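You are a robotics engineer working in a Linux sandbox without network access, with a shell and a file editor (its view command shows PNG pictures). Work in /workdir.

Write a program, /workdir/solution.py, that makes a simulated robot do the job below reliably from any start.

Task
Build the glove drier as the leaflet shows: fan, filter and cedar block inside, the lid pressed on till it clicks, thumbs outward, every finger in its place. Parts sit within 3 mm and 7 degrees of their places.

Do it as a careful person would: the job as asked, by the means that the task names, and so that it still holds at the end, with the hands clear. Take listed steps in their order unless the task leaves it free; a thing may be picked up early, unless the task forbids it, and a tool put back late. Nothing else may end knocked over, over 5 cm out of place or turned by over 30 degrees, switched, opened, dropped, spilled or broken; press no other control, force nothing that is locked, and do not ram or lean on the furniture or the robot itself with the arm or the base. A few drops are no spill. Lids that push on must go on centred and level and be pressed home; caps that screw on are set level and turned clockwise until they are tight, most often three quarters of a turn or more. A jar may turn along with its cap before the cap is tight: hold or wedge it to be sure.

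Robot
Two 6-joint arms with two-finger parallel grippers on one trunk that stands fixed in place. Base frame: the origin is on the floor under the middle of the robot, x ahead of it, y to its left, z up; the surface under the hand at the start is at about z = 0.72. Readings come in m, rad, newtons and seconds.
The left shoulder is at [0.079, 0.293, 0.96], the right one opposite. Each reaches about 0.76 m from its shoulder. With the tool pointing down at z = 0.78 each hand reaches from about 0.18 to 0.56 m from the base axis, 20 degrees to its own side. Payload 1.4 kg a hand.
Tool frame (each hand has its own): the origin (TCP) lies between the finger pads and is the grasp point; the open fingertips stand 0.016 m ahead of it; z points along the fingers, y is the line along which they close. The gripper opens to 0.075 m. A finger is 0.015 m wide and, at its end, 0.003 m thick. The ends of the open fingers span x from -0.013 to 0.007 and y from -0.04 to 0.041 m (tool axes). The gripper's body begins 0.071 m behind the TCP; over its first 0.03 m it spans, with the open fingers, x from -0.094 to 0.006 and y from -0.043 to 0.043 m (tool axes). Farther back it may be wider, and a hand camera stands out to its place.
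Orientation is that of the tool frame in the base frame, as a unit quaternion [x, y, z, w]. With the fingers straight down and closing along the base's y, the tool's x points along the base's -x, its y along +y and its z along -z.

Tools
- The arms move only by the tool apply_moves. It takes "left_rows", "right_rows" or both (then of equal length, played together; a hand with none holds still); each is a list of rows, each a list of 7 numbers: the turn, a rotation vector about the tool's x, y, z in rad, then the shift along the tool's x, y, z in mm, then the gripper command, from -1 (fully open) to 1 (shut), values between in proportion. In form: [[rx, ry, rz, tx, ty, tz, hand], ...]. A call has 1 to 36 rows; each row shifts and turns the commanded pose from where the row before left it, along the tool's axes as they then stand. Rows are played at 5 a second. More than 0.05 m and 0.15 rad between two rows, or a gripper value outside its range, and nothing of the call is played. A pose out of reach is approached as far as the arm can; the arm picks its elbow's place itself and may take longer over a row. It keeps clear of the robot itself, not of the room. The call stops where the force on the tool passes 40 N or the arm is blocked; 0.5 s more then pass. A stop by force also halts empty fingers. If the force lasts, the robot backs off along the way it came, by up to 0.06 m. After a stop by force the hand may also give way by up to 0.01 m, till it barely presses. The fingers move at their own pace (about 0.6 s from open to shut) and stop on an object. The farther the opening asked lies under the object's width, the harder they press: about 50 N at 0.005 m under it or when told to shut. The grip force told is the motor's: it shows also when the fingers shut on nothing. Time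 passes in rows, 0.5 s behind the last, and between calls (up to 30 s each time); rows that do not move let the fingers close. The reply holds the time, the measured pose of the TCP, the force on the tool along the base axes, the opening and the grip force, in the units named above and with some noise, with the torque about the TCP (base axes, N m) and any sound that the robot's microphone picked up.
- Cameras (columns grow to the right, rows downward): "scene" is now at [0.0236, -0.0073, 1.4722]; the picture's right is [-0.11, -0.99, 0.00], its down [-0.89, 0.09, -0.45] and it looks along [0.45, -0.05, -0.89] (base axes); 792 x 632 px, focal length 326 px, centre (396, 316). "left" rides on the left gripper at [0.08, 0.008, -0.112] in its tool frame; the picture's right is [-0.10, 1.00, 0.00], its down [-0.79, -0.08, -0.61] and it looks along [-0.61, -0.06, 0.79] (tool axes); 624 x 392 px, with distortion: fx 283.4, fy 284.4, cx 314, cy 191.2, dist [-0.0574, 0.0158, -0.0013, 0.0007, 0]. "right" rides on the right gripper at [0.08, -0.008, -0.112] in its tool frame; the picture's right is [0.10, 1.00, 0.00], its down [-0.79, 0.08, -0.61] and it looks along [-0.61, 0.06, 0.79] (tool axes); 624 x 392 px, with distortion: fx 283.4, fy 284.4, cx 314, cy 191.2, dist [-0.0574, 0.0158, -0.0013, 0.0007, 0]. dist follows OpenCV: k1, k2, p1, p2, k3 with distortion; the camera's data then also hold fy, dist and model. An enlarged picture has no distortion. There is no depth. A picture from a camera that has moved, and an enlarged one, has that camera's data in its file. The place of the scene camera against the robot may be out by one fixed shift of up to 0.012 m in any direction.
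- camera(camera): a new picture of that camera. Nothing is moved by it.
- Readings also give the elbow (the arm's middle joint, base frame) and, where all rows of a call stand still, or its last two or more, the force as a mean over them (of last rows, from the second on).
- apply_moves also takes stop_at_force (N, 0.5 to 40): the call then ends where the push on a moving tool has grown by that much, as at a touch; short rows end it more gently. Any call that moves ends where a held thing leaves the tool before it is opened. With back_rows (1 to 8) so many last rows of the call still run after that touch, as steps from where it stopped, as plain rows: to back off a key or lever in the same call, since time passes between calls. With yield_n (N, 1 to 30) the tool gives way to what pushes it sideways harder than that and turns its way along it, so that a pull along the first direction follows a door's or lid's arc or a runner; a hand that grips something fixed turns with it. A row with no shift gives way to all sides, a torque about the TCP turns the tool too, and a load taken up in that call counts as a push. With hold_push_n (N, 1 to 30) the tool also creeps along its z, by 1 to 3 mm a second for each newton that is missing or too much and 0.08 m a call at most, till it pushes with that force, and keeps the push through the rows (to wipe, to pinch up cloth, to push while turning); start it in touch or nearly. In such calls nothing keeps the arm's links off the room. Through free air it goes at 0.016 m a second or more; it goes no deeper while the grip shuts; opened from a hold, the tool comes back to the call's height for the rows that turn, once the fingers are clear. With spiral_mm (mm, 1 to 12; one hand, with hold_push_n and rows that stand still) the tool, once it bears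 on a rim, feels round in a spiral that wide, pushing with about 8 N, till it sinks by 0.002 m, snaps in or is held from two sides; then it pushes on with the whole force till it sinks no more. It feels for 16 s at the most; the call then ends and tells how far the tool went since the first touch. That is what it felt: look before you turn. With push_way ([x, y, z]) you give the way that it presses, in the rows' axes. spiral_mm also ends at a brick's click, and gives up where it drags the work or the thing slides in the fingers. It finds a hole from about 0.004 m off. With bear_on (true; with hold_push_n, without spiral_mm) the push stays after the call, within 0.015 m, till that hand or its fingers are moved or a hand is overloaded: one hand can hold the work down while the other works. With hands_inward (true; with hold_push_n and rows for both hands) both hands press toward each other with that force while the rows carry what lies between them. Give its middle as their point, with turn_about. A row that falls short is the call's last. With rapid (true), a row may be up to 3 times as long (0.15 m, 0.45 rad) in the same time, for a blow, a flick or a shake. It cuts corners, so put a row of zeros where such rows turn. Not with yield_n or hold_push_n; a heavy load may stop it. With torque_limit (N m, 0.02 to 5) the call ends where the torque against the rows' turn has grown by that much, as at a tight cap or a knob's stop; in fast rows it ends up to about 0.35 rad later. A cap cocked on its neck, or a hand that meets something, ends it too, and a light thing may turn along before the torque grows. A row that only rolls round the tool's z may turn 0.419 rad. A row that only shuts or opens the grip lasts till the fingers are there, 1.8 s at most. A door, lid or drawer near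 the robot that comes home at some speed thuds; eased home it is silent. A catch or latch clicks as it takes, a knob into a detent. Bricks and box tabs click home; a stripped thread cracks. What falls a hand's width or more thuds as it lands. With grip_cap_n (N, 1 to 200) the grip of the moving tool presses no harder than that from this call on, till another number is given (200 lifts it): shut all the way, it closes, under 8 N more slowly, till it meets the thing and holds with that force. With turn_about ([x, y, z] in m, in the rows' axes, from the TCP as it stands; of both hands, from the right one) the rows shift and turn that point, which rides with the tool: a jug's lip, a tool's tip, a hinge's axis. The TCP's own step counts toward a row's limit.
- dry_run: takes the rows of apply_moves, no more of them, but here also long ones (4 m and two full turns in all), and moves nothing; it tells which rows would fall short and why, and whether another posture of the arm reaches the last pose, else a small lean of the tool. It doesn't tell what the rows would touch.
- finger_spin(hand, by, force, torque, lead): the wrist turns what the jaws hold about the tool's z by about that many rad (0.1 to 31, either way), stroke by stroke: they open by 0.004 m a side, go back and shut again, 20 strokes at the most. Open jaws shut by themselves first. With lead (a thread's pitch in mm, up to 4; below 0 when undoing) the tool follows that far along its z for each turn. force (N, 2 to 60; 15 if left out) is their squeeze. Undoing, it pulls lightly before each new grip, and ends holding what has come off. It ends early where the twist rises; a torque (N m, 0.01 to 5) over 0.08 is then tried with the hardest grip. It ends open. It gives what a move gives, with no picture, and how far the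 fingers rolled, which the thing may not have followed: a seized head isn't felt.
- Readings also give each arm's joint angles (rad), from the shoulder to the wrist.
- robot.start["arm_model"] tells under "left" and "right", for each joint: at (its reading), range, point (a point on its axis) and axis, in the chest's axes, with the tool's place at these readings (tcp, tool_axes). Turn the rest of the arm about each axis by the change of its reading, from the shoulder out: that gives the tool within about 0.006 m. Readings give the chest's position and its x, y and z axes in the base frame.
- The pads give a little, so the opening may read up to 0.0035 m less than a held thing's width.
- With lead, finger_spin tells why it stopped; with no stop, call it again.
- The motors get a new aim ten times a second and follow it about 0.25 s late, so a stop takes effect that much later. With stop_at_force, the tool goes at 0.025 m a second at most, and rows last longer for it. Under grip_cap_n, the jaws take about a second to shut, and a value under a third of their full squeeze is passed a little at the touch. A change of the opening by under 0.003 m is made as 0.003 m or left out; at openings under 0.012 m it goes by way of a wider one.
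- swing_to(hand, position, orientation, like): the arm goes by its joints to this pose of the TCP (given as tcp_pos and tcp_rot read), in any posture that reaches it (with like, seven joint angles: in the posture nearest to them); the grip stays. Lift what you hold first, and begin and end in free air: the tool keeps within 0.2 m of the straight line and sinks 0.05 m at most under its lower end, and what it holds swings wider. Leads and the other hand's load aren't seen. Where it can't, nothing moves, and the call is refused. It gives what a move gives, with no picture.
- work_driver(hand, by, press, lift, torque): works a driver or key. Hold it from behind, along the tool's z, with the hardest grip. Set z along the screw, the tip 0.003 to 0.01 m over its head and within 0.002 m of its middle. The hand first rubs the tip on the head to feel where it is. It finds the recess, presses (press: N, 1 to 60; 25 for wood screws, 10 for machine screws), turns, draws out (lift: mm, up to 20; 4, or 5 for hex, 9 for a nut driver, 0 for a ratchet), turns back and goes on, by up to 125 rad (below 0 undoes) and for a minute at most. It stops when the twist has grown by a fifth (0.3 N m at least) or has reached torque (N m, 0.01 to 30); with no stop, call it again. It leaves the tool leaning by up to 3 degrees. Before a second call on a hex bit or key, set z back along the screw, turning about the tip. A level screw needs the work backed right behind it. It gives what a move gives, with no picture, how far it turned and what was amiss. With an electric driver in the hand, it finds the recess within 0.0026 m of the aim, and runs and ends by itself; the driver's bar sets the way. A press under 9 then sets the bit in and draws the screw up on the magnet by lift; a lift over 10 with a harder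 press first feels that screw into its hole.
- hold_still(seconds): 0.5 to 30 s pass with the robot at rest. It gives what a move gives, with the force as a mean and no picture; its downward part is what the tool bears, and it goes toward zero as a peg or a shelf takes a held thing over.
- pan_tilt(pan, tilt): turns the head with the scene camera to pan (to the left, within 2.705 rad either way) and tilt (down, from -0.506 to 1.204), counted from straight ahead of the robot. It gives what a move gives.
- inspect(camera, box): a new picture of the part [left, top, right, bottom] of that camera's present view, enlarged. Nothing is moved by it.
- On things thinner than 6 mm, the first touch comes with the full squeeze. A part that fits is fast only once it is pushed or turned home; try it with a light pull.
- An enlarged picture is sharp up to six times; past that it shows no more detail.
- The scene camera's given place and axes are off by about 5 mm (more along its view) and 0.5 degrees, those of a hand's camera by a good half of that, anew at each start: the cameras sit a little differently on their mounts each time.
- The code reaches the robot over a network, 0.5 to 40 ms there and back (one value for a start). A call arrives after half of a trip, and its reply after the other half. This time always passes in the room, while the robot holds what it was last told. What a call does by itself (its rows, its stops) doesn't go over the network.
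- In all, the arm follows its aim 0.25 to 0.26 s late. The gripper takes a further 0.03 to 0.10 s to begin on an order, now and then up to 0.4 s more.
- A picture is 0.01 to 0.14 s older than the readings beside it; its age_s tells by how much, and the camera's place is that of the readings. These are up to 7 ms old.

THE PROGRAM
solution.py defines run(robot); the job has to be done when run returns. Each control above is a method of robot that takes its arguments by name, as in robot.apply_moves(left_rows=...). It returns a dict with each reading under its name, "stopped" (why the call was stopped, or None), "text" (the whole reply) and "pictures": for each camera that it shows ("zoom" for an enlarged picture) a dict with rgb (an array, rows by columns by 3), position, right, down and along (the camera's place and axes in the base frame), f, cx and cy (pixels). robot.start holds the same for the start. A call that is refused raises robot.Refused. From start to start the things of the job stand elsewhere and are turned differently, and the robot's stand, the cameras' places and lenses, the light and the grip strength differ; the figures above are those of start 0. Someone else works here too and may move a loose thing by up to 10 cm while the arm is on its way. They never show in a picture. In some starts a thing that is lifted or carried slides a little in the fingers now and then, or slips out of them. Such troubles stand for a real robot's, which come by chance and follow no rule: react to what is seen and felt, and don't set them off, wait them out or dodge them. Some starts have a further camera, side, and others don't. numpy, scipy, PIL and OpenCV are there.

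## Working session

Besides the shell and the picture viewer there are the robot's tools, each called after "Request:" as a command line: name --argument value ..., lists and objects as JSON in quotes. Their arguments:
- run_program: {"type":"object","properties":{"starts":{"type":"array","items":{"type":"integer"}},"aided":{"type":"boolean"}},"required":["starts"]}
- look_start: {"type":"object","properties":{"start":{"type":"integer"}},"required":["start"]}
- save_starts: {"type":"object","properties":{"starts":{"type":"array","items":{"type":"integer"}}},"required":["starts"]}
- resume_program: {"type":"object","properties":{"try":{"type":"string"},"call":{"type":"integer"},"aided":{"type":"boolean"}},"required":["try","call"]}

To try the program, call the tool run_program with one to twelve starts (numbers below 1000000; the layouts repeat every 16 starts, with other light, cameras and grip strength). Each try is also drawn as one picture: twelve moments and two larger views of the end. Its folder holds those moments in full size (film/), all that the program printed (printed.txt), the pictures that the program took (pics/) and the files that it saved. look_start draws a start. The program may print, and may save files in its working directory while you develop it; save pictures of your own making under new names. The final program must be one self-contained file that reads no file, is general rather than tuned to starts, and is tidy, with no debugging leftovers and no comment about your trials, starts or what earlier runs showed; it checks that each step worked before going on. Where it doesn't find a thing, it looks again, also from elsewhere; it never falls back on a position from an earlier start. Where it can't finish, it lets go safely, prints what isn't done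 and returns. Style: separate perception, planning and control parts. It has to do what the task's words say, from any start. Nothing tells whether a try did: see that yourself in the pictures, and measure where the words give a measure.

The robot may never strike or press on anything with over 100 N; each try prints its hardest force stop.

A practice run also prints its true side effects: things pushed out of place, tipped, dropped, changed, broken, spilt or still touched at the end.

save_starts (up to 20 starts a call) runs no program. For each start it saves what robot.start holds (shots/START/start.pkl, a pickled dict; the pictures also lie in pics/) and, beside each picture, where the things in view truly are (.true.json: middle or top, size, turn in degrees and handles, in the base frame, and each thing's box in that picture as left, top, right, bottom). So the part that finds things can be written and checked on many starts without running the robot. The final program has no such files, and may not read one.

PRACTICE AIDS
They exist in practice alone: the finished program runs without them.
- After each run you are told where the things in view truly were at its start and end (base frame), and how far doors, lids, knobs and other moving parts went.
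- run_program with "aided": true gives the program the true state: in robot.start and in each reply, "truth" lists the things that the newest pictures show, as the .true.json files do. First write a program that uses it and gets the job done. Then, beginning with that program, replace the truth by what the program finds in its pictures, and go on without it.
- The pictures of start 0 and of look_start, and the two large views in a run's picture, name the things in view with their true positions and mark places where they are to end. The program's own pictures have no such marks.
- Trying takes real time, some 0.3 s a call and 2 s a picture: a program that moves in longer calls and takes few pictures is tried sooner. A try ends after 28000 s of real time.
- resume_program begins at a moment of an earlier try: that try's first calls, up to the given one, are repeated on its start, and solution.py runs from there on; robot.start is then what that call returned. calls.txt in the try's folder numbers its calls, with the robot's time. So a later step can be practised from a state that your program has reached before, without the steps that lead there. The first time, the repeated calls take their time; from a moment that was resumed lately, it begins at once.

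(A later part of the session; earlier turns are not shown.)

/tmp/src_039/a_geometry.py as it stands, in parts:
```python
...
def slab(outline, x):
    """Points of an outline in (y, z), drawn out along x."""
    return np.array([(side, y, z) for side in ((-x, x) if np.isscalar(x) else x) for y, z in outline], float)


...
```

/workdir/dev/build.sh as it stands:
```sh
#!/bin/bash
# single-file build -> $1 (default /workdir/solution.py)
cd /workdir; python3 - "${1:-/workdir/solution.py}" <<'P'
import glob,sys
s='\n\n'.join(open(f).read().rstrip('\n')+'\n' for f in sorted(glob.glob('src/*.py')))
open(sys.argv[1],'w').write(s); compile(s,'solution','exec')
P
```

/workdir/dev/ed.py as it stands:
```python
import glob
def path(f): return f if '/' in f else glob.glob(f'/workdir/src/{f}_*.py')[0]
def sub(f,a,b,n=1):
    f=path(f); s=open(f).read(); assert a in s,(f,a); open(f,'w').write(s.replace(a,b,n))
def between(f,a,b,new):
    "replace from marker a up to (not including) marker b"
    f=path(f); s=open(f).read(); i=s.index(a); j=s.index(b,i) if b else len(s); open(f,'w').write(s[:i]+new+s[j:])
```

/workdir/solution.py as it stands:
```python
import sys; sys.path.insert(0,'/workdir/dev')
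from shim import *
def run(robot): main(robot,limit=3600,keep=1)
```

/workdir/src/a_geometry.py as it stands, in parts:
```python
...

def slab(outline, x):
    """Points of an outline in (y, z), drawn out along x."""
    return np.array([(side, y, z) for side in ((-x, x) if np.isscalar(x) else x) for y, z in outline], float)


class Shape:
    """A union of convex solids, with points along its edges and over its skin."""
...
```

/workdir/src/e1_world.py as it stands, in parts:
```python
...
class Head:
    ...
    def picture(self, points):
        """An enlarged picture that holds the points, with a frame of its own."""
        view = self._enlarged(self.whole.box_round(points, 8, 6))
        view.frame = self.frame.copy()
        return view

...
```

```bash
cd /workdir; cat src/g_control.py src/h1_workplace.py
```

```text
# ======================================================================================
# Control: an arm with soft joints
# ======================================================================================

class Arm:
    """One arm: its readings, its commanded posture and the frames that ride on its tool.

    Each joint is a spring toward the commanded angle and comes to rest short of it by its friction,
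    so the command is kept ahead by that much, and by what it takes to exert a wanted force.
    """

    STIFFNESS = np.array([78, 78, 82, 11, 11, 11.])
    FRICTION = np.array([6, 5, 9, 10.5, 9, 10]) * 1e-3
    FRICTION_PER_NM = np.array([0, 2.6, 1, 5, 5, 0]) * 1e-3
    SHOULDER = 1

    def __init__(self, robot, name):
        self.robot, self.name, self.side = robot, name, SIDES[name]
        self.q = self._posture(robot.start)
        self.aim, self.bias, self.roughness = self.q, np.zeros(6), np.ones(6)
        self.model = Calibration(self.side, self.q)
        self.tool = Frame()
        self.eye = Frame(inv(tool_pose(self.q, self.side)) @ View.mount(robot.start["pictures"][name]), self.tool)
        self.fingers = [Frame(None, self.tool, shape, "finger") for shape in FINGERS]
        self.body = Frame(None, self.tool, GRIPPER, "gripper")
        self.limbs = [Frame(None, None, shape) for shape in LIMBS.values()] + [Frame(None, self.eye, CAMERA)]
        self.opening, self.held, self.heard, self.failures = OPEN, None, "", []
        self._take(robot.start)

    @property
    def rest(self):
        """A posture beside the trunk that leaves the whole table in the scene camera's view."""
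        return np.array([.3 * self.side, -.1, 1.6, 1.45, np.pi / 2, .3 * self.side])

    @property
    def parked(self):
        return np.abs(self.q - self.rest).max() < .1

    def hand(self):
        return self.fingers + [self.body]

    def load(self):
        """Points over what the hand holds, in the tool's axes."""
        return self.held and carry(self.held.local, self.held.shape.skin(7 * MM))

    def grasp(self):
        """How the hand now holds its part."""
        return Grasp(inv(self.held.local), self.width + MM, 0.)

    def _as_told(self, q):
        """Joint angles in this program's sense from the robot's, or the other way round."""
        return q * [-1, 1, 1, 1, -1, -1] + [0, 0, 0, 0, np.pi, 0] if self.side > 0 else q

    def _posture(self, reply):
        """The joint angles, sharpened by the finer reading of the tool's pose."""
        q = self._as_told(np.delete(np.array(reply[self.name + "_joint angles"], float), 2))
        T, R = tool_pose(q, self.side), Rotation.from_quat(reply[self.name + "_tcp_rot"]).as_matrix()
        miss = np.r_[reply[self.name + "_tcp_pos"] - T[:3, 3], rotvec(R @ T[:3, :3].T)]
        weight = np.r_[[6.] * 3, [.6] * 3]
        J = jacobian(q, self.side) * weight[:, None]
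        return q + np.linalg.solve(J.T @ J + np.eye(6), J.T @ (miss * weight))

    def _take(self, reply):
        self.reply, self.q, self.width = reply, self._posture(reply), reply[self.name + "_width"]
        self.heard += str(reply.get("heard") or "")
        self.model.advance(self.q)
        frames = self.model.frames(self.q)
        self.tool.T = frames[-1]
        for limb, link in zip(self.limbs, LIMBS):
            limb.T = frames[link]
        for side, finger in zip((1, -1), self.fingers):
            finger.local = shift(0, side * self.width / 2, 0)

    def _row(self, step=np.zeros(6)):
        return [*map(float, step[3:]), *map(float, step[:3] / MM), float(1 - 2 * self.opening / OPEN)]

    def _move(self, rows, **options):
        try:
            self._take(self.robot.apply_moves(**{self.name + "_rows": rows}, **options))
        except self.robot.Refused as refusal:
            self.take_up_command()
            raise Trouble(f"the {self.name} arm refuses to move: {refusal}")

    def allows(self, postures, opening):
        """Whether the robot would let the arm go through these postures without meeting its own body.

        It judges by the fingers as they stand, so an empty hand first takes on the opening in question.
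        """
        if not self.held and abs(self.width - opening) > 3 * MM:
            self.set_grip(opening)
        poses = tool_pose(np.vstack([self.aim, postures]), self.side)
        try:
            text = self.robot.dry_run(**{self.name + "_rows": [self._row(twist(*pair)) for pair in zip(poses, poses[1:])]})["text"]
        except self.robot.Refused:
            return True
        return "would meet" not in text or (len(postures) == 1 and "another posture" in text)

    def play(self, aims, goal=None, **options):
        """Command the postures, one a row; tells whether all were played. To be held up just short of the goal is no harm."""
        rows, poses = [], tool_pose(np.vstack([self.aim, aims]), self.side)
        for A, B in zip(poses, poses[1:]):
            step = twist(A, B)
            parts = int(max(norm(step[:3]) / .048, norm(step[3:]) / .145)) + 1
            between = [blend(A, B, k / parts) for k in range(parts + 1)]
            rows += [self._row(step) for step in map(twist, between, between[1:])]
        for first in range(0, len(rows), 36):
            self._move(rows[first:first + 36], **options)
            stopped = self.reply["stopped"]
            if stopped or "out of reach" in self.reply["text"]:
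                self.take_up_command()
                short = twist(*tool_pose(np.array([self.q, aims[-1] if goal is None else goal]), self.side))
                if norm(short[:3]) > 15 * MM or norm(short[3:]) > 10 * DEG or (stopped and "blocked" not in stopped):
                    raise Trouble(f"the {self.name} arm was stopped: {stopped or 'out of reach'}")
                return False
        self.aim = aims[-1]
        return True

    def take_up_command(self):
        """Command the present posture outright, so that the command is known again."""
        T = tool_pose(self.q, self.side)
        self.aim = self.q
        try:
            self._take(self.robot.swing_to(hand=self.name, position=T[:3, 3].tolist(),
                                           orientation=Rotation.from_matrix(T[:3, :3]).as_quat().tolist(),
                                           like=np.insert(self._as_told(self.q), 2, 0).tolist()))
        except self.robot.Refused as refusal:
            note(f"the {self.name} arm keeps its old command: {refusal}")

    def _reachable(self, aim):
        return np.clip(aim, JOINT_RANGE[:, 0] + [0, 0, .3, 0, .1, 0] + .005, JOINT_RANGE[:, 1] - .005)

    def friction(self, q, torques=0.):
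        """How far each joint's command has to lead it, while it exerts these torques."""
        load = np.abs(torques - gravity_torques(q, self.side))
        return self.roughness * (self.FRICTION + self.FRICTION_PER_NM * load)

    @property
    def lead(self):
        return self.aim - self.q - self.bias

    def follow(self, path, free=True):
        """Go along postures, one a row, leading each joint by its friction in the way that it turns."""
        steps = np.diff(np.vstack([self.q, path]), axis=0)
        lead, aims, before = self.lead, [], self.q
        for q, step, coming, friction in zip(path, steps, np.vstack([steps[1:], np.zeros(6)]), self.friction(path)):
            lead = np.clip(lead + 14 * step, -friction, friction)
            aims.append(self._reachable(q + self.bias + lead + coming * [0, 0, 0, .4, .4, .4]))
        for q in path[:-2]:
            self.model.advance(q)
        free &= self.play(np.array(aims + aims[-1:]), path[-1])
        way = np.sign(steps[-3:].sum(0))
        slid = ((self.q - before) * way > .01) & (lead * way > .95 * friction) & free
        surprise = np.where(slid, np.clip(self.lead - way * friction, -.01, .01), 0)
        self.bias = self.bias + .15 * surprise
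        self.roughness = np.clip(self.roughness + .08 * surprise * way / friction, .4, 3)

    def nudge(self, step):
        """Turn joints by a little each. The others are left slack; one that is stuck is urged on harder."""
        way = np.sign(step)
        lead = np.maximum(np.abs(step) + .85 * self.friction(self.q), self.lead * way + .002)
        self.play(self._reachable(self.q + self.bias + way * lead)[None])

    def posture_for(self, tool):
        q = self.model.readings(tool)
        if np.any(joint_room(q) < -.02):
            raise Trouble(f"the {self.name} arm can't reach")
        return q

    def travel(self, q, obstacles):
        """Go to a posture by a way that is clear. A stop of the other arm resets a parked one's command, too."""
        if self.parked:
            self.take_up_command()
        self.follow(plan_path(self, q, obstacles, max(self.opening, self.width), self.load()))

    def glide(self, tool, pace=8 * MM, free=True):
        """Move the tool in a straight line, by `pace` a row."""
        step = twist(self.tool.T, tool)
        count = int(max(norm(step[:3]), norm(step[3:]) * .15) / pace) + 2
        shares = np.sin(np.linspace(0, np.pi / 2, count + 1)[1:]) * .5 + np.linspace(0, 1, count + 1)[1:] * .5
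        self.follow(self.posture_for(np.array([twisted(self.tool.T, step * share) for share in shares])), free)

    def _motions(self, point):
        """Shift of a point that rides on the tool, and the tool's turn, for each joint."""
        J = jacobian(self.q, self.side)
        J[:3] += np.cross(J[3:].T, self.tool.T[:3, :3] @ point).T
        return J

    def settle(self, tool, point, within, angle, above=0., height=1.5 * MM, tries=8):
        """Stand so that `lower` by `above` brings a point riding on the tool to where that pose would put it.

        The wrist's joints make the finer steps, so the others are moved only where they have to be.
        """
        for attempt in range(tries + 1):
            J = self._motions(point)
            slant = J[:, self.SHOULDER] / J[2, self.SHOULDER]
            miss = np.r_[carry(tool, point) - carry(self.tool.T, point), rotvec(tool[:3, :3] @ self.tool.T[:3, :3].T)]
            weigh = np.eye(6)
            weigh[:2, 2] = -slant[:2]
            weigh /= np.r_[within, within, height, angle, angle, angle][:, None]
            miss, J = weigh @ (miss + slant * above), weigh @ J
            if max(norm(miss[:2]), *np.abs(miss[2:])) < 1 or attempt == tries:
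                return attempt < tries
            stress = np.array([3, 3, 1, 1, 1, 1.])[:, None]
            for joints in ([3, 4, 5], [1, 3, 4, 5], [0, 3, 4, 5], [0, 1, 3, 4, 5], list(range(6))):
                step = np.zeros(6)
                step[joints] = np.linalg.lstsq(J[:, joints] * stress, miss * stress[:, 0], rcond=1e-3)[0]
                if np.abs(miss - J @ step).max() < .85:
                    break
            self.nudge(step * (np.abs(J * step).max(0) > .45))

    def lower(self, by, rows=3):
        """Sink by the shoulder joint alone, so that the way is exact however unevenly the joint slides."""
        step = np.zeros(6)
        step[self.SHOULDER] = -by / jacobian(self.q, self.side)[2, self.SHOULDER]
        start = self.q + self.bias + np.sign(step) * self.friction(self.q)
        self.play(self._reachable(np.linspace(start, start + step, rows + 1)[1:]))

    def rock(self, axis, point, angle, middle):
        """Turn to and fro by an angle either side of `middle`, keeping up what the tool presses with.

        The axis is one of the room's and goes through a point riding on the tool.
        """
        step = np.linalg.solve(self._motions(point), np.r_[0, 0, 0, axis])
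        swing = step * angle + np.sign(step * angle) * self.friction(self.q) * [0, 0, 0, 0, 0, 1]
        shares = np.array([.4, .7, 1, .6, .2, -.2, -.6, -1, -.6, -.2, 0, .1])
        self.play(self._reachable(self.aim + step * middle + np.outer(shares, swing)))

    def back_away(self):
        """Draw the empty hand back, unless it is parked."""
        for way in () if self.parked else (0, 1):
            tool = backed_off(self.tool.T, way, 40 * MM)
            if joint_room(self.model.readings(tool)) > 0:
                return self.glide(tool)

    def bear(self, force, at, most=.095):
        """In contact, exert as much of a force at a point of the room as a command at most so far off can bring about."""
        torques = jacobian(self.q, self.side).T @ np.r_[force, np.cross(at - self.tool.T[:3, 3], force)]
        bend = torques / self.STIFFNESS
        bend *= min(most / norm(jacobian(self.q, self.side)[:3] @ bend), 1)
        self.play(np.linspace(self.aim, self._reachable(self.q + self.bias + bend), 6)[1:])

    def push(self, way, force, rows, **options):
        """Creep along a way of the room till the tool pushes with a force, and let off again."""
        self._move([self._row()] * rows, hold_push_n=float(force), push_way=(way @ self.tool.T[:3, :3]).tolist(), **options)
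        self.take_up_command()

    def set_grip(self, opening, squeeze=200):
        """Open or shut the fingers and wait for them."""
        self.opening = opening
        self.play(np.array([self.aim] * 2), grip_cap_n=squeeze)
        for _ in range(4):
            before = self.width
            if abs(self.width - opening) < 1.5 * MM:
                break
            self.play(np.array([self.aim]))
            if abs(self.width - before) < .3 * MM:
                break

    def picture(self, points=None):
        """The hand camera's whole view, or an enlarged part of it that holds the points."""
        whole = self.robot.start["pictures"][self.name]
        view = View.of(whole, self.eye)
        box = [0, 0, *view.size] if points is None else view.box_round(points, 14, 5)
        return View.of(self.robot.inspect(camera=self.name, box=[int(v) for v in box])["pictures"]["zoom"], self.eye)
# ======================================================================================
# The job: keeping track of things
# ======================================================================================

class Workplace:
    """The robot's arms and head with what they know of the table, where parts of the given kinds are to be found."""

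    def __init__(self, robot, kinds):
        self.kinds, self.world, self.head = kinds, World(), Head(robot)
        self.arms = [Arm(robot, name) for name in SIDES]
        self.overview, self.complete, self.looks, self.spots, self.chances = None, None, [], None, None
        self.vanished = []   # parts that weren't seen where they were; till they are found, their places are kept clear of

    def obstacles(self, arm):
        others = [body for other in self.arms if other is not arm for body in other.hand() + other.limbs]
        return Obstacles(self.world.in_the_way(but=arm.held) + others + self.vanished)

    def travel(self, arm, q):
        """Take one arm to a posture, with the other out of its way."""
        self.park(but=arm)
        arm.travel(q, self.obstacles(arm))

    def park(self, but=None):
        for arm in self.arms:
            if arm is not but and not arm.parked:
                arm.travel(arm.rest, self.obstacles(arm))

    def stand_by(self):
        """Park the arms with their commands known, which is what the robot's dry runs start from."""
        self.park()
        for arm in self.arms:
            arm.take_up_command()

    def missing(self):
        kinds = list(self.kinds)
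        for part in self.world.parts:
            kinds.remove(part.kind)
        return kinds

    def forget_load(self, arm):
        """Open a hand whose part has to be looked for anew."""
        self.world.parts.remove(arm.held)
        self.search_anew([arm.held])
        arm.held = None
        arm.set_grip(min(arm.width + 15 * MM, OPEN))

    def _new_overview(self, view):
        return Survey(self.world, view, [body for arm in self.arms for body in arm.hand() + arm.limbs], None, self.complete)

    def get_ready(self):
        """Clear the view, find the mat and the parts, and get to know the arms."""
        for arm in self.arms:
            arm.follow(timed(arm, [arm.q, arm.rest]))
        self._first_overview()
        self.overview.find(self.missing())
        self.overview.outline_clutter()
        for arm in self.arms:
            self._calibrate(arm)
        self.search_anew()
        self._clear_doubts()
        self.overview.outline_clutter()

    def _first_overview(self):
        """Turn the head one way after another till it makes out the mat, the base and the lid."""
        for pan, tilt in Head.POSES:
            self.head.turn(pan, tilt)
            view, self.world.parts, self.world.clutter = self.head.mosaic(), [], []
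            try:
                locate_mat(self.world, view)
            except Trouble as trouble:
                note(trouble)
                continue
            self.overview = self._new_overview(view)
            self.overview.outline_clutter()
            self.overview.find([BASE, LID])
            if len(self.world.parts) == 2:
                return
        raise Trouble("the drier's base and lid can't be found")

    def _calibrate(self, arm):
        """Learn where the camera sits on the gripper, and how the arm differs from its readings."""
        postures = [arm.model.readings(pose(rot(-Y * lean) @ rot(Z * yaw * arm.side) @ DOWNWARD,
                                            carry(self.world.mat.T, (x, y * arm.side, z))))
                    for x, y, z, yaw, lean in [(-.1, .08, .17, -.3, .1), (-.04, .1, .19, -.5, .6),
                                               (-.09, .28, .15, 1., .1), (-.08, .2, .15, -1.3, .15)]]
        for k, q in enumerate(q for q in postures if joint_room(q) > .03):
            self.travel(arm, q)
            if k == 0:
                views = [(arm.picture(), arm.width)]
                arm.set_grip(25 * MM)
                views.append((arm.picture(carry(arm.tool.T, box(.02, .03, (-.04, .02)))), arm.width))
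                locate_eye(arm, views)
                arm.set_grip(OPEN)
            look(self.world, arm)

    def survey(self, holders, open_seats):
        """Look over the table again; gives the parts that aren't where they were, which are forgotten.

        The `holders` are the filled seats whose parts carry others, the base's first.
        """
        self.park()
        base, earlier, self.overview = holders[0].part, self.overview, self._new_overview(self.head.mosaic())
        if LID in self.missing():   # it may hide much of the rest
            self.find_missing(open_seats)
        self.overview.relocate(base, holders)
        gone = [part for part in self.world.parts if part is not base and not self.overview.confirms(part, earlier)]
        self.vanished = [part for part in self.world.parts if any(part.hangs_from(other) for other in gone)]
        self.world.parts = [part for part in self.world.parts if part not in self.vanished]
        if gone:
            self.search_anew(self.vanished)
        return self.vanished

    def search_anew(self, lost=()):
        """Forget where missing parts have been looked for; they are likeliest near where the `lost` ones were last."""
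        self.spots = self.world.table_spots()
        self.chances = 1 + sum((5 * np.exp(-(norm((self.spots - part.middle)[:, :2]) / .11) ** 2) for part in lost),
                               np.zeros(len(self.spots)))

    def find_missing(self, open_seats):
        known = list(self.world.parts)
        self._find(self.overview, open_seats, least=.2)
        for part in self.world.parts:
            part.doubtful |= part not in known
        self._clear_doubts(open_seats)
        self.vanished = []
        if not self.missing():
            self.complete, self.overview.stands = self.overview, [part.copy() for part in self.world.parts]

    def _find(self, survey, open_seats, **options):
        for seat in open_seats:
            if seat.kind in self.missing() and not any(norm(part.T[:3, 3] - seat.T[:3, 3]) < .015 for part in self.world.parts):
                survey.find_in(seat)
        survey.find(self.missing(), **options)

    def _look_closer(self, spot, open_seats, suspects):
        """Look for what is missing about a spot, through a hand's camera and from a new side; gives that survey.

        The `suspects` are doubtful parts there, which are forgotten unless they are found again.
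        """
        earlier = [self.overview] + [survey for there, survey in self.looks if norm(there - spot) < .04]
        eyes = np.array([survey.eye for survey in earlier])
        arm, q = plan_view(self.world, self.arms, spot, eyes, self.vanished, *suspects[:1])
        self.travel(arm, q)
        look(self.world, arm)
        view = arm.picture(np.vstack([spot + box(.06, .06, .025)] + [part.middle + box(*[part.shape.reach] * 3) for part in suspects]))
        view.frame = arm.eye.copy()
        self.world.parts = [part for part in self.world.parts if part not in suspects]
        survey = Survey(self.world, view, arm.hand(), earlier[-1])
        self.looks.append((spot, survey))
        self._find(survey, open_seats, hints=suspects)
        return survey

    def _likeliest_spot(self):
        """Where to look next for what is missing, if anywhere: the more often a spot was seen, the less it promises."""
        promise = self.overview.promise(self.spots, self.missing()) * self.chances
        nearness = np.exp(-(norm(self.spots[:, None] - self.spots) / .04) ** 2)
        return self.spots[(nearness @ promise * promise ** .5).argmax()] if promise.max() > 1.7 else None

    def _clear_doubts(self, open_seats=()):
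        """Look closer at doubtful parts, and then, while any is missing, at the likeliest places first."""
        checked, self.looks = [], []
        while True:
            doubtful = [part for part in self.world.parts if part.doubtful
                        and sum(norm(part.middle - spot) < .03 for spot in checked) < 2]
            spot = doubtful[0].middle if doubtful else self._likeliest_spot() if self.missing() else None
            if spot is None:
                return
            checked.append(spot)
            suspects = [part for part in doubtful if part.kind.hue == doubtful[0].kind.hue and norm(part.middle - spot) < .09]
            distance = norm((self.spots - spot)[:, :2])
            seen = distance < .035
            try:
                seen |= self._look_closer(spot, open_seats, suspects).sees(self.spots) & (distance < .07)
            except Trouble as trouble:
                note(f"no closer look: {trouble}")
            self.chances[seen & (not doubtful)] *= .08
            if sum(norm(spot - other) < .03 for other in checked) > 1:
                for part in set(self.world.parts) - set(suspects):
                    part.doubtful &= part.merit < .4 or part in shifted(suspects, [part])
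```

```bash
cd /workdir; python3 - <<'P'
import sys; sys.path.insert(0,'dev')
from ed import *
sub('h1',"""        view = arm.picture(np.vstack([spot + box(.06, .06, .025)] + [part.middle + box(*[part.shape.reach] * 3) for part in suspects]))
""","""        round_suspects = [part.middle + box(*[part.shape.reach] * 3) for part in suspects]
        view = arm.picture(np.vstack([spot + box(.06, .06, .025)] + round_suspects))
""")
P
dev/build.sh; python3 - <<'P'
import ast,re,collections
s=open('/workdir/solution.py').read(); t=ast.parse(s)
names=collections.Counter(re.findall(r'[A-Za-z_]\w*',s))
for n in ast.walk(t):
    if isinstance(n,(ast.FunctionDef,ast.ClassDef)) and names[n.name]<2: print('unused def',n.name)
    if isinstance(n,ast.Name) and isinstance(n.ctx,ast.Store) and names[n.id]<2: print('unused name',n.id,n.lineno)
    if isinstance(n,ast.Attribute) and isinstance(n.ctx,ast.Store) and names[n.attr]<2: print('unused attr',n.attr,n.lineno)
    if isinstance(n,ast.FunctionDef):
        used={m.id for m in ast.walk(n) if isinstance(m,ast.Name) and isinstance(m.ctx,ast.Load)}
        for a in n.args.args+n.args.kwonlyargs:
            if a.arg not in used and a.arg!='self': print('unused arg',n.name,a.arg,n.lineno)
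        for m in ast.walk(n):
            if isinstance(m,ast.Name) and isinstance(m.ctx,ast.Store) and m.id not in used and m.id!='_': print('unused local',n.name,m.id,m.lineno)
P
grep -n -i -E "start [0-9]|trial|debug|truth|open\(|pickle|imwrite|earlier run|TODO|print\(" solution.py; wc solution.py; cp solution.py /tmp/solution_041.py; cp -r src /tmp/src_041; df -h /workdir | tail -1
```

```text
unused def slab
unused def run
unused def __len__
20:    print(*what)
962:        """How well each of many placements (trials, points, 2) of the points lies on edges."""
1061:def search(sights, prior, trials, blur=2.):
1063:    score, points = np.zeros(len(trials)), 0
1065:    turns = Rotation.from_rotvec(trials[:, 3:]).as_matrix()
1072:        for first in range(0, len(trials), 1000):
1075:                tried = (local - trials[some, None, :3]) @ turns[some]
1077:                tried = local @ turns[some].transpose(0, 2, 1) + trials[some, None, :3]
1079:    score = score / max(points, 1) - .002 * ((trials / prior.sigma) ** 2).sum(1)
1080:    prior.step(trials[score.argmax()])
  3248  20954 167382 solution.py
/dev/vda        252G   41G   41G  50% /
```

```bash
cd /workdir; cat src/e2_survey.py | sed -n 1,400p
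```

```text
# ======================================================================================
# Perception: finding parts by their colours and silhouettes
# ======================================================================================

PLAIN = ("white", "black")


def hue_masks(view, world):
    """For each hue of the job, the pixels that show it, after a white balance on the mat and the table."""
    pixels = np.stack(np.meshgrid(*[np.linspace(2, n - 3, 40) for n in view.size]), -1)
    _, expected, which = cast_rays(view.frame.T[:3, 3], view.rays(pixels).reshape(-1, 3), world.bodies())
    ratios = (expected / (view.colours(pixels).reshape(-1, 3) + 1))[(which == 0) | (which == 1)]
    gain = np.median(ratios, 0) if len(ratios) > 20 else np.ones(3)
    on_mat = cv2.dilate(view.paint(np.zeros(view.size[::-1], np.uint8), world.mat.shape, world.mat.T), np.ones((7, 7))) > 0
    hue, sat, value = cv2.split(cv2.cvtColor((view.image * gain).astype(np.float32), cv2.COLOR_RGB2HSV))

    def band(low, high, least_sat, least_value=22):
        return ((hue - low) % 360 < high - low) & (sat > least_sat) & (value > least_value)

    rules = {"rust": band(-10, 26, .47, 30) | band(26, 37, .58, 165), "yellow": band(39, 64, .6, 45) | band(34, 39, .8, 35),
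             "teal": band(162, 193, .35) | band(140, 162, .52, 40) | band(110, 162, .25) & ~on_mat,
             "blue": band(193, 232, .35, 30), "purple": band(240, 320, .3),
             "ground": band(85, 155, .17, 38) & (sat < .45) | band(26, 58, .3, 70) | band(26, 58, .25, 130),
             "white": (value > 85) & (sat < .3), "black": (value <= 85) & (sat < .3) | (value < 32)}
    masks, taken = {}, np.zeros(hue.shape, bool)
    for name, rule in rules.items():
        masks[name], taken = rule & ~taken, rule | taken
    return masks


def opened(mask, size):
    kernel = cv2.getStructuringElement(cv2.MORPH_ELLIPSE, (size, size))
    return cv2.morphologyEx(mask.astype(np.uint8), cv2.MORPH_OPEN, kernel)


def look_alikes(part, hue):
    """The part, or its dark spots, as far as their pixels may pass for a hue."""
    if hue == "black" and part.kind.hue == "white":
        return [Frame(part.T, None, shape) for shape in part.kind.dark_spots]
    return [part] if hue in (*PLAIN, part.kind.hue) else []


def shifted(before, now):
    """Those of the bodies at two times that have no match at the other."""
    def unmatched(bodies, others):
        return [body for body in bodies if not any(other.shape is body.shape and norm(other.middle - body.middle) < 3 * MM
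                                                   and other.T[:3, 2] @ body.T[:3, 2] > .99 for other in others)]

    return unmatched(before, now) + unmatched(now, before)


def attitudes(kind, ups):
    """The ways in which a part of this kind can lie with one of these directions of its own pointing upward."""
    for up in ups:
        order = len(kind.symmetries) if up[2] == 1 else 1
        for yaw in np.arange(0, 2 * np.pi / order - 1e-6, (5 if kind.large else 15) * DEG):
            yield rot(Z * yaw) @ aligning(up, Z)


def tumbles(kind):
    """Directions in a part's axes, spread over all that may point upward once it has fallen."""
    ups = np.array([up for up in itertools.product((-1, 0, 1), repeat=3) if any(up)], float)
    if len(kind.symmetries) > 1:
        ups = ups[(ups[:, 1] == 0) & (ups[:, 0] >= 0) if kind.round else ups @ (2, 1, 0) >= 0]
    return unit(ups[ups[:, 2] > 0] * (.3, .15, 1) if kind.large else ups)


def distinct(kind, guesses, count, apart):
    """The best few of the guesses (score, attitude, middle) that differ in attitude by at least an angle."""
    def differ(A, B):
        return max(np.trace(A @ S[:3, :3] @ B.T) for S in kind.symmetries) < 1 + 2 * np.cos(apart)

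    chosen = []
    for guess in sorted(guesses, key=lambda guess: -guess[0]):
        if len(chosen) < count and guess[0] > 0 and all(differ(guess[1], other[1]) for other in chosen):
            chosen.append(guess)
    return chosen


def best_first(parts):
    return sorted(parts, key=lambda part: -part.merit)


def best_merit(parts):
    return max([part.merit for part in parts], default=0)


class Survey:
    """The parts that one view shows.

    `hands` are the robot's own bodies, which may hide them. A `witness` is another survey of the
    same state of things, whose picture helps to tell how a part lies. An `earlier` survey by the
    same camera, from a time when no part was missing, tells where something has changed.
    """

    PIXEL = 1.6 * MM

    def __init__(self, world, view, hands, witness=None, earlier=None):
        self.world, self.view, self.eye = world, view, view.frame.T[:3, 3]
        self.hands, self.witness = [body.copy() for body in hands], witness
        self.small = view.shrunk(max(round(view.f * self.PIXEL / (self.eye[2] - .72) / 1.15), 1))
        self.hues = hue_masks(self.small, world)
        self.beyond = cv2.dilate(1 - self._cover([world.table], 1).astype(np.uint8), np.ones((7, 7))) > 0
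        self.behind = self.beyond | self._cover(world.clutter, 3)
        self.hidden = self._cover([world.plate], 5) | self._cover(hands, 11)
        self.change, self.stood = (self._change_since(earlier), earlier.stands) if earlier else (None, [])
        self.stands, self._maps = [], {}

    def _change_since(self, earlier):
        """For each pixel, by how much its colour has changed, below 0 if to a darker one; not a number where hidden."""
        change = cv2.GaussianBlur(self.small.image.astype(np.float32) - earlier.small.image, (0, 0), .7)
        change = np.copysign(np.abs(change).max(2), change.sum(2))
        return np.where(self.hidden | earlier.hidden, np.nan, change)

    def _cover(self, bodies, grow):
        mask = np.zeros(self.small.image.shape[:2], np.uint8)
        for body in bodies:
            self.small.paint(mask, body.shape, body.T)
        return cv2.dilate(mask, np.ones((grow, grow))) > 0

    def outline_clutter(self):
        """Wall off the big things behind the mat, strip by strip: the leaflet leans back, those beside it are low."""
        world, other = self.world, ~self.hues["ground"] & ~self._cover([self.world.plate] + self.world.parts, 5)
        _, labels, stats, _ = cv2.connectedComponentsWithStats(1 - opened(other, 9))
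        other = (labels == 0) | (stats[labels, cv2.CC_STAT_AREA] < 400)
        cores, pieces = opened(other & ~self.beyond & ~self.hidden, 45), cv2.connectedComponents(opened(other, 17))[1]
        big = cv2.dilate(cores, np.ones((31, 31))) & np.isin(pieces, pieces[(cores > 0) & (pieces > 0)])
        big = (cv2.dilate(big, np.ones((5, 5))) & other > 0) & ~self.hidden
        points = self.small.at_height(np.argwhere(big)[:, ::-1], world.mat.T[2, 3] - MAT_THICKNESS)
        x, y, _ = carry(inv(world.mat.T), points).T / MM
        solids = []
        for left in range(-600, 600, 30):
            front = np.min(x[(y > left - 3) & (y < left + 33) & (np.abs(y) < 580) & (x > 115)], initial=330) - 3
            top = (front + 130, 270) if abs(left + 15) < 320 else (front - 8, 62)
            solids.append(Solid(np.r_[box((front, 600), (left, left + 30), (-9, -9)),
                                      box((top[0], 600), (left, left + 30), (top[1], top[1]))], WHITE, traced=False))
        world.clutter = [Frame(None, world.mat, Shape(solids), "things at the back")]
        self.behind = self.beyond | self._cover(world.clutter, 3)

    def sees(self, points):
        """Which of the points are in the picture, with nothing known before them."""
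        distance, _, _ = cast_rays(self.eye, unit(points - self.eye), self.world.bodies() + self.hands)
        return self.view.shows(self.view.project(points), 12) & (distance > norm(points - self.eye))

    def _evidence(self, hue, ignoring=None):
        """A map: 1 where the hue is unaccounted for, -1 where the ground shows, about 0 where nothing can be told."""
        others, plain = [part for part in self.world.parts if part is not ignoring], hue in PLAIN
        key = hue, self.behind.sum(), np.array([part.T for part in others]).tobytes()
        if key not in self._maps:
            evidence = np.where(self.behind & ~self._cover(others, 3) | self.hues["ground"], -1, -.15)
            sign = np.where(self.behind, 0 if plain else .4, 1)
            sign[self._cover([body for part in others for body in look_alikes(part, hue)], 5)] = 0
            if self.change is not None:
                told = ((sign < 1) | self._cover(others, 3)) & np.isfinite(self.change)
                novelty = np.select([self.change > 20, self.change < -20], [1, .5 if hue == "white" else 1], -.15)   # or a shadow
                sign = np.where(told & ~self._cover(shifted(self.stood, others), 5), novelty, sign)
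            self._maps = {key: np.where(self.hidden, 0, np.where(self.hues[hue], sign, evidence)).astype(np.float32)}
        return self._maps[key]

    def _slide(self, kind, R, centre, evidence, reach):
        """The best place for a silhouette within `reach` pixels of `centre`, as a guess: (score, attitude, middle)."""
        T = pose(R, centre - R @ kind.shape.centre)
        pixels = self.small.project(carry(T, kind.shape.corners))
        low, high = np.floor(pixels.min(0)).astype(int), np.ceil(pixels.max(0)).astype(int) + 1
        if (high - low).max() > 600:
            return -np.inf, R, centre
        stamp = np.zeros((high - low)[::-1], np.float32)
        View(stamp, self.small.f, self.small.centre - low, self.view.frame).paint(stamp, kind.shape, T)
        window = cv2.warpAffine(evidence, np.c_[np.eye(2), reach - low], tuple(high - low + 2 * reach), flags=cv2.INTER_NEAREST)
        _, best, _, at = cv2.minMaxLoc(cv2.matchTemplate(window, stamp, cv2.TM_CCORR))
        return best, R, self.small.at_height(self.small.project(centre) + at - reach, centre[2])

    def _tilted(self, kind, guess, evidence):
        """A guess with its attitude improved by small turns."""
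        for step in np.array([10, 10, 10, 5]) * DEG:
            turned = [self._slide(kind, rot(axis * step) @ guess[1], guess[2], evidence, 5) for axis in (X, -X, Y, -Y, Z, -Z)]
            guess = max([guess] + turned, key=lambda g: g[0])
        return guess

    def sights(self, part):
        """The part in this picture and in those of the witnesses, each with a camera frame of its own."""
        near = [body for body in self.world.bodies() if norm(body.middle - part.middle) < body.shape.reach + .15]
        view = self.view.cropped(corners_of(part), 36)
        view.frame = view.frame.copy()
        return [(view, [part], near + self.hands)] + (self.witness.sights(part) if self.witness else [])

    def _fill(self, part):
        """How well the colours within and round the part's silhouette bear it out, and how much of it is in view."""
        evidence = self._evidence(part.kind.hue, part)
        inside = self.small.paint(np.zeros(evidence.shape, np.uint8), part.shape, part.T)
        core = np.argwhere(cv2.erode(inside, np.ones((3, 3))))
        if not len(core):
            return 0., 0.
        ring = cv2.dilate(inside, np.ones((9, 9))) > cv2.dilate(inside, np.ones((5, 5)))
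        spill, core = (evidence[ring] == 1).sum() / len(core), core[::len(core) // 400 + 1]
        near = [body for body in self.world.parts if body is not part and norm(body.middle - part.middle) < .25]
        shown = (cast_rays(self.eye, self.small.rays(core[:, ::-1]), [part] + near)[2] < 1) & ~self.hidden[tuple(core.T)]
        values = evidence[tuple(core.T)]
        hits, untold, misses = [(shown & test).mean() for test in (values > 0, values == 0, values == -1)]
        worth, weight = self.witness._fill(part) if self.witness and untold > .1 else (0, 0)
        fill = (hits + untold * (.7 + weight * (worth - .7))) / max(hits + untold + 2 * (misses + spill), .25 * shown.mean(), .01)
        return fill, shown.mean() * self.view.shows(self.view.project(corners_of(part))).mean()

    def rate(self, part, sights=None):
        """How well the part explains the pictures and how much of it is seen, both from 0 to 1."""
        shares, counts = np.array([Outline(*sight, 150).agreement(1.4)[0] for sight in sights or self.sights(part)]).T
        fill, seen = self._fill(part)
        return shares @ counts / max(counts.sum(), 1) * fill, seen

    def _try(self, kind, T, floor=None, eye=None):
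        """A part whose pose is fitted to the edges, starting from T, level on a floor or else freely.

        With the `eye` whose picture suggested that pose, what it can't tell is sought in the other pictures.
        """
        part, free = Part(kind, T), floor is None
        height = 3 * MM if self.witness and free else .1 * MM
        self.world.put_down(part, self.eye if eye is None else eye, floor)
        sights = self.sights(part)
        cameras = [Prior(view.frame, 1.2 * MM, 0) for view, _, _ in sights[1:]]
        if eye is not None:
            search(sights, Prior(part, .01, .3, aligning(Z, part.middle - eye)),
                   grid(0, 0, (.02, .002), (.42, .07), (.42, .07), 0), 2.5)
        for spreads in ((6, 4, 2.5) if self.witness else (4, 2.5), (2, 1.3)):
            if eye is None:
                self.world.put_down(part, self.eye, floor)
            before = part.local
            fit(sights, [Prior(part, (5 * MM, 5 * MM, height), np.array([free, free, 1]) * 8 * DEG)] + cameras, spreads, 120)
            part.keep_spin(before)
        rating, seen = self.rate(part, sights)
        upright = part.T[2, 2] > .7
        plain = rating > .6 and upright and list(self.world.floors(kind, part.middle)) == [floor] == [self.world.mat.T[2, 3]]
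        part.doubtful, part.floor = seen < .5 or not (plain or self.witness and rating > .68), floor
        part.merit = rating * min(.65 + seen, 4 * seen, 1) * self.world.in_work_area(part.middle) * self.world.has_room(part)
        part.merit *= 1 - .08 * free - .06 * (not upright) - .1 * (part.T[2, 2] < -.7) - .25 * (not self.world.can_stay(part))
        return part

    def _tipped(self, part):
        """The pose that a part takes if it tips over the mat's edge."""
        part = Part(part.kind, part.T)
        for _ in range(2):
            self.world.let_tip(part)
            self.world.put_down(part, self.eye)
        return part.T

    def _explain(self, kind, blob):
        """Poses for a part of this kind on a blob of pixels: level ones first, and the wilder ones while none is good."""
        evidence, low, high = self._evidence(kind.hue), blob.min(0), blob.max(0)
        ways = self.small.rays(blob[::len(blob) // 60 + 1])
        distances = np.minimum(cast_rays(self.eye, ways, [self.world.mat, self.world.table] + self.world.parts)[0], 2)
        backdrop = max(np.median(self.eye[2] + distances * ways[:, 2]), self.world.mat.T[2, 3])
        centre = self.small.at_height((low + high) / 2, backdrop + .02)
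        size = self.small.f * kind.shape.reach / norm(centre - self.eye)
        if len(blob) < size ** 2 * (.3 if kind.large else .04) or ways[:, 2].mean() > -.3 or not self.world.in_work_area(centre):
            return []
        reach = int(max((high - low).max() / 2 - size / 2, size * .7))

        def guesses(ups):
            return sorted((self._slide(kind, R, centre, evidence, reach) for R in attitudes(kind, ups)), key=lambda g: -g[0])

        def posed(guess):
            return pose(guess[1], guess[2] - guess[1] @ kind.shape.centre)

        level = guesses(kind.ups)
        level = [guess for guess in level if guess[0] > max(.7 * level[0][0], 0)]
        level = level[:4] + [guess for guess in level[4:] if guess[1][2, 2] > .9][:1]
        tried = [self._try(kind, posed(guess), floor) for guess in level for floor in self.world.floors(kind, guess[2])]
        if len(blob) < .12 * size ** 2:
            return tried
        if best_merit(tried) < .88 and not kind.large:
            astride = [part for part in best_first(tried) if np.ptp(self.world.ground(corners_of(part)))]
            tried += [self._try(kind, self._tipped(part)) for part in astride[:4]]
        if best_merit(tried) < .75 and kind is not BASE:
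            rough = distinct(kind, level + guesses(tumbles(kind)), 12, 30 * DEG)
            tilted = distinct(kind, [self._tilted(kind, guess, evidence) for guess in rough], 6, 15 * DEG)
            tried += [self._try(kind, posed(guess)) for guess in tilted + level[:2]]
        if best_merit(tried) < .7 and self.witness:
            tried += [self._try(kind, part.T, eye=self.eye) for part in best_first(tried)[:5]]
        if 0 < best_merit(tried) < .88 and not kind.large:
            part = best_first(tried)[0]
            poses = [part.turned_over(axis) for axis in ((X, Y, Z) if len(kind.symmetries) == 1 else (X,))]
            tried += [self._try(kind, T, part.floor) for T in poses if T[2, 2] > -.9]
        return tried

    def _follow_up(self, hint, eye):
        """Poses about one that was suggested from another eye, and about its rivals."""
        tried = []
        for part in [hint] + hint.rivals:
            if best_merit(tried) < .75:
                tried += [self._try(part.kind, part.T, part.floor), self._try(part.kind, part.T, eye=eye)]
        return tried

    def _wrong_way_round(self, part):
        """Whether the fan shows its flat face where its dark, open one should be, or the other way round."""
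        if part.kind is not FAN:
            return False
        view, _, scene = max(self.sights(part), key=lambda sight: abs(unit(sight[0].frame.T[:3, 3] - part.middle) @ part.T[:3, 2]))
        eye = view.frame.T[:3, 3]
        shows_top = (eye - part.middle) @ part.T[:3, 2] > 0
        rings = carry(part.T, np.array([lathe([(radius, 24 * shows_top)], sides=48) for radius in (25, 19, 15)]) * MM)
        distances = cast_rays(eye, unit(rings - eye).reshape(-1, 3), scene + [part])[0].reshape(3, -1)
        rim, *inside = view.colours(view.project(rings)).sum(-1)[:, (distances > norm(rings - eye) - 2 * MM).all(0)]
        return len(rim) > 12 and (np.median(np.min(inside, 0) / (rim + 1)) < .6) != shows_top

    def _settle_on(self, tried):
        """The best of the poses tried for a part, with its rivals."""
        part, *others = best_first(tried)
        guesses = distinct(part.kind, [(other.merit, other.T[:3, :3], other) for other in tried], 6, 15 * DEG)
        part.rivals = [other for _, _, other in guesses[1:]]
        if not self.witness and part.merit < .88:
            part.doubtful |= any(other.merit > part.merit - .12 and abs(other.T[2, 2] - part.T[2, 2]) > .3 for other in others)
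        # Both ends of the filter and of the cedar block look alike; the top is the end that a toppling thing falls to.
        if part.kind in (FILTER, CEDAR) and (part.T[2, 2] < -.7 or 0 < part.T[2, 2] < .7) or self._wrong_way_round(part):
            part.T = part.turned_over(X)
        return part

    def find(self, wanted, hints=(), least=.33):
        """Add parts of the wanted kinds to the world, one for each time that a kind is listed, best matches first.

        The `hints` are parts as the witness has suggested them.
        """
        wanted, known = list(wanted), {}
        for hue in ("rust", "yellow", "teal", "purple", "blue", *PLAIN):
            while any(kind.hue == hue for kind in wanted):
                signs = self._evidence(hue) > .45
                joined = cv2.dilate(opened(signs, 3 if hue in PLAIN else 2), np.ones((5, 5)))
                count, labels = cv2.connectedComponents(joined)
                blobs = [cv2.findNonZero(((labels == k) & signs).astype(np.uint8))[:, 0] for k in range(1, count)]
                groups = [[]]
                for kind in dict.fromkeys(kind for kind in wanted if kind.hue == hue):
                    leads = [((kind, blob.tobytes()), self._explain, kind, blob) for blob in blobs]
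                    leads += [(hint, self._follow_up, hint, self.witness.eye) for hint in hints if hint.kind is kind]
                    for key, method, *arguments in leads:
                        if key not in known:
                            known[key] = method(*arguments)
                        groups.append(known[key])
                tried = max(groups, key=best_merit)
                if best_merit(tried) < least * (1.3 if hue in PLAIN else 1):
                    break
                part = self._settle_on(tried)
                self.world.parts.append(part)
                wanted.remove(part.kind)
                known = {key: tried for key, tried in known.items()
                         if all(norm(other.middle - part.middle) > 2 * part.shape.reach for other in tried)}

    def promise(self, points, kinds):
        """For points on the table, how likely it is that a part of these kinds is there without having been found."""
        unexplained = np.max([opened(self._evidence(kind.hue) > .45, 3) for kind in kinds], 0).astype(np.float32)
        nearby = cv2.remap(cv2.blur(unexplained, (17, 17)), self.small.project(points)[None].astype(np.float32), None, 0)[0]
        covered = Obstacles(self.world.parts).gaps(points[:, None], 0., .01) < 0
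        return np.where(covered, 0, 1 + 20 * ~self.sees(points) + 300 * nearby)

    def confirms(self, part, earlier):
        """Whether a part is where it is thought to be, for all that this and an earlier view by the same camera show."""
        if self._wrong_way_round(part):
            return False
        inside = self._cover([part], 3) & ~self.hidden & ~earlier.hidden
        change = np.abs(self.small.image[inside].astype(int) - earlier.small.image[inside]).max(1, initial=0)
        if (change > 30).sum() <= .02 * len(change) and not part.doubtful:
            return True
        rating, seen = self.rate(part)
        return rating > .35 or seen < .3

    def find_in(self, seat):
        """Add the part that sits in a seat, or on its mouth, to the world, if there is one."""
        tried = []
        for gap in np.array([0, .5, 1]) * seat.kind.sinks:
            part = Part(seat.kind, moved(seat.T, gap * Z))
            fit(self.sights(part), [Prior(part, 1.5 * MM, 3 * DEG)], (6, 4, 2, 1.3), 120)
            part.keep_spin(seat.T)
            if self._wrong_way_round(part):
                part.T = part.turned_over(X)
            rating, seen = self.rate(part)
            part.merit, part.doubtful = rating * (seen > .3) * (1 if gap else 1.1), rating < .6
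            tried.append(part)
        self.world.parts += [part for part in best_first(tried)[:1] if part.merit > .5]

    def relocate(self, base, holders):
        """Find the drier again, with all that is built into it, if it has been shifted."""
        built, before, found = [part for part in self.world.parts if part.hangs_from(base)], base.T, []
        for seat in holders[1:]:   # what was seen rocking in its seat has settled since
            seat.part.T = seat.T
        coarse, fine = [(view, built, self.world.bodies() + self.hands) for view in (self.small, self.view)]
        for reach in (0, .02, .12):
            base.T = before
            prior = Prior(base, (.05, .05, 0), (0, 0, .3))
            if reach:
                search([coarse], prior, grid((reach, .004), (reach, .004), 0, 0, 0, (.1 + 3 * reach, .03)))
                fit([coarse], [prior], (4, 3))
            fit([fine], [prior], (3, 2, 1.3), 120)
            shares, counts = np.array(Outline(*fine, 120).agreement()).T
            found.append((shares @ counts / max(counts.sum(), 1) - reach / 2, base.T))
            if shares @ counts > .55 * counts.sum():
                break
        share, base.T = max(found, key=lambda pair: pair[0])
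        if share < .25:
            base.T = before
            raise Trouble("the drier can't be made out")
        fit([fine], [seated_prior(seat) for seat in holders], (4, 2.5, 1.3), 120)
```

```bash
cd /workdir; grep -n "slab" dev/*.py src/*.py | head; python3 - <<'P'
import sys; sys.path.insert(0,'dev')
from ed import *
sub('a','''def slab(outline, x):
    """Points of an outline in (y, z), drawn out along x."""
    return np.array([(side, y, z) for side in ((-x, x) if np.isscalar(x) else x) for y, z in outline], float)


''','')
P
sed -i 's/\btrials\b/offsets/g' src/d_fitting.py; grep -n "offsets" src/d_fitting.py; dev/build.sh; python3 -c "import solution; print('ok')"; cp solution.py /tmp/solution_041.py; rm -rf /tmp/src_041; cp -r src /tmp/src_041
```

```text
src/a_geometry.py:155:def slab(outline, x):
188:        """Strength of the expected colour step at whole-pixel offsets along each normal."""
189:        offsets = np.arange(-span - 1, span + 2)[None, :, None] * self.normal[:, None]
191:        colours = sum(self.view.colours(pixels[:, None] + offsets + along * k, blur) for k in (-1.3, 0, 1.3)) / 3
234:        """How well each of many placements (offsets, points, 2) of the points lies on edges."""
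333:def search(sights, prior, offsets, blur=2.):
334:    """Try many offsets (rows of six, in the prior's coordinates) of one frame and keep the best."""
335:    score, points = np.zeros(len(offsets)), 0
337:    turns = Rotation.from_rotvec(offsets[:, 3:]).as_matrix()
344:        for first in range(0, len(offsets), 1000):
347:                tried = (local - offsets[some, None, :3]) @ turns[some]
349:                tried = local @ turns[some].transpose(0, 2, 1) + offsets[some, None, :3]
351:    score = score / max(points, 1) - .002 * ((offsets / prior.sigma) ** 2).sum(1)
352:    prior.step(offsets[score.argmax()])
357:    """All combinations of six offsets, each given as 0 or as (reach, step)."""
ok
```

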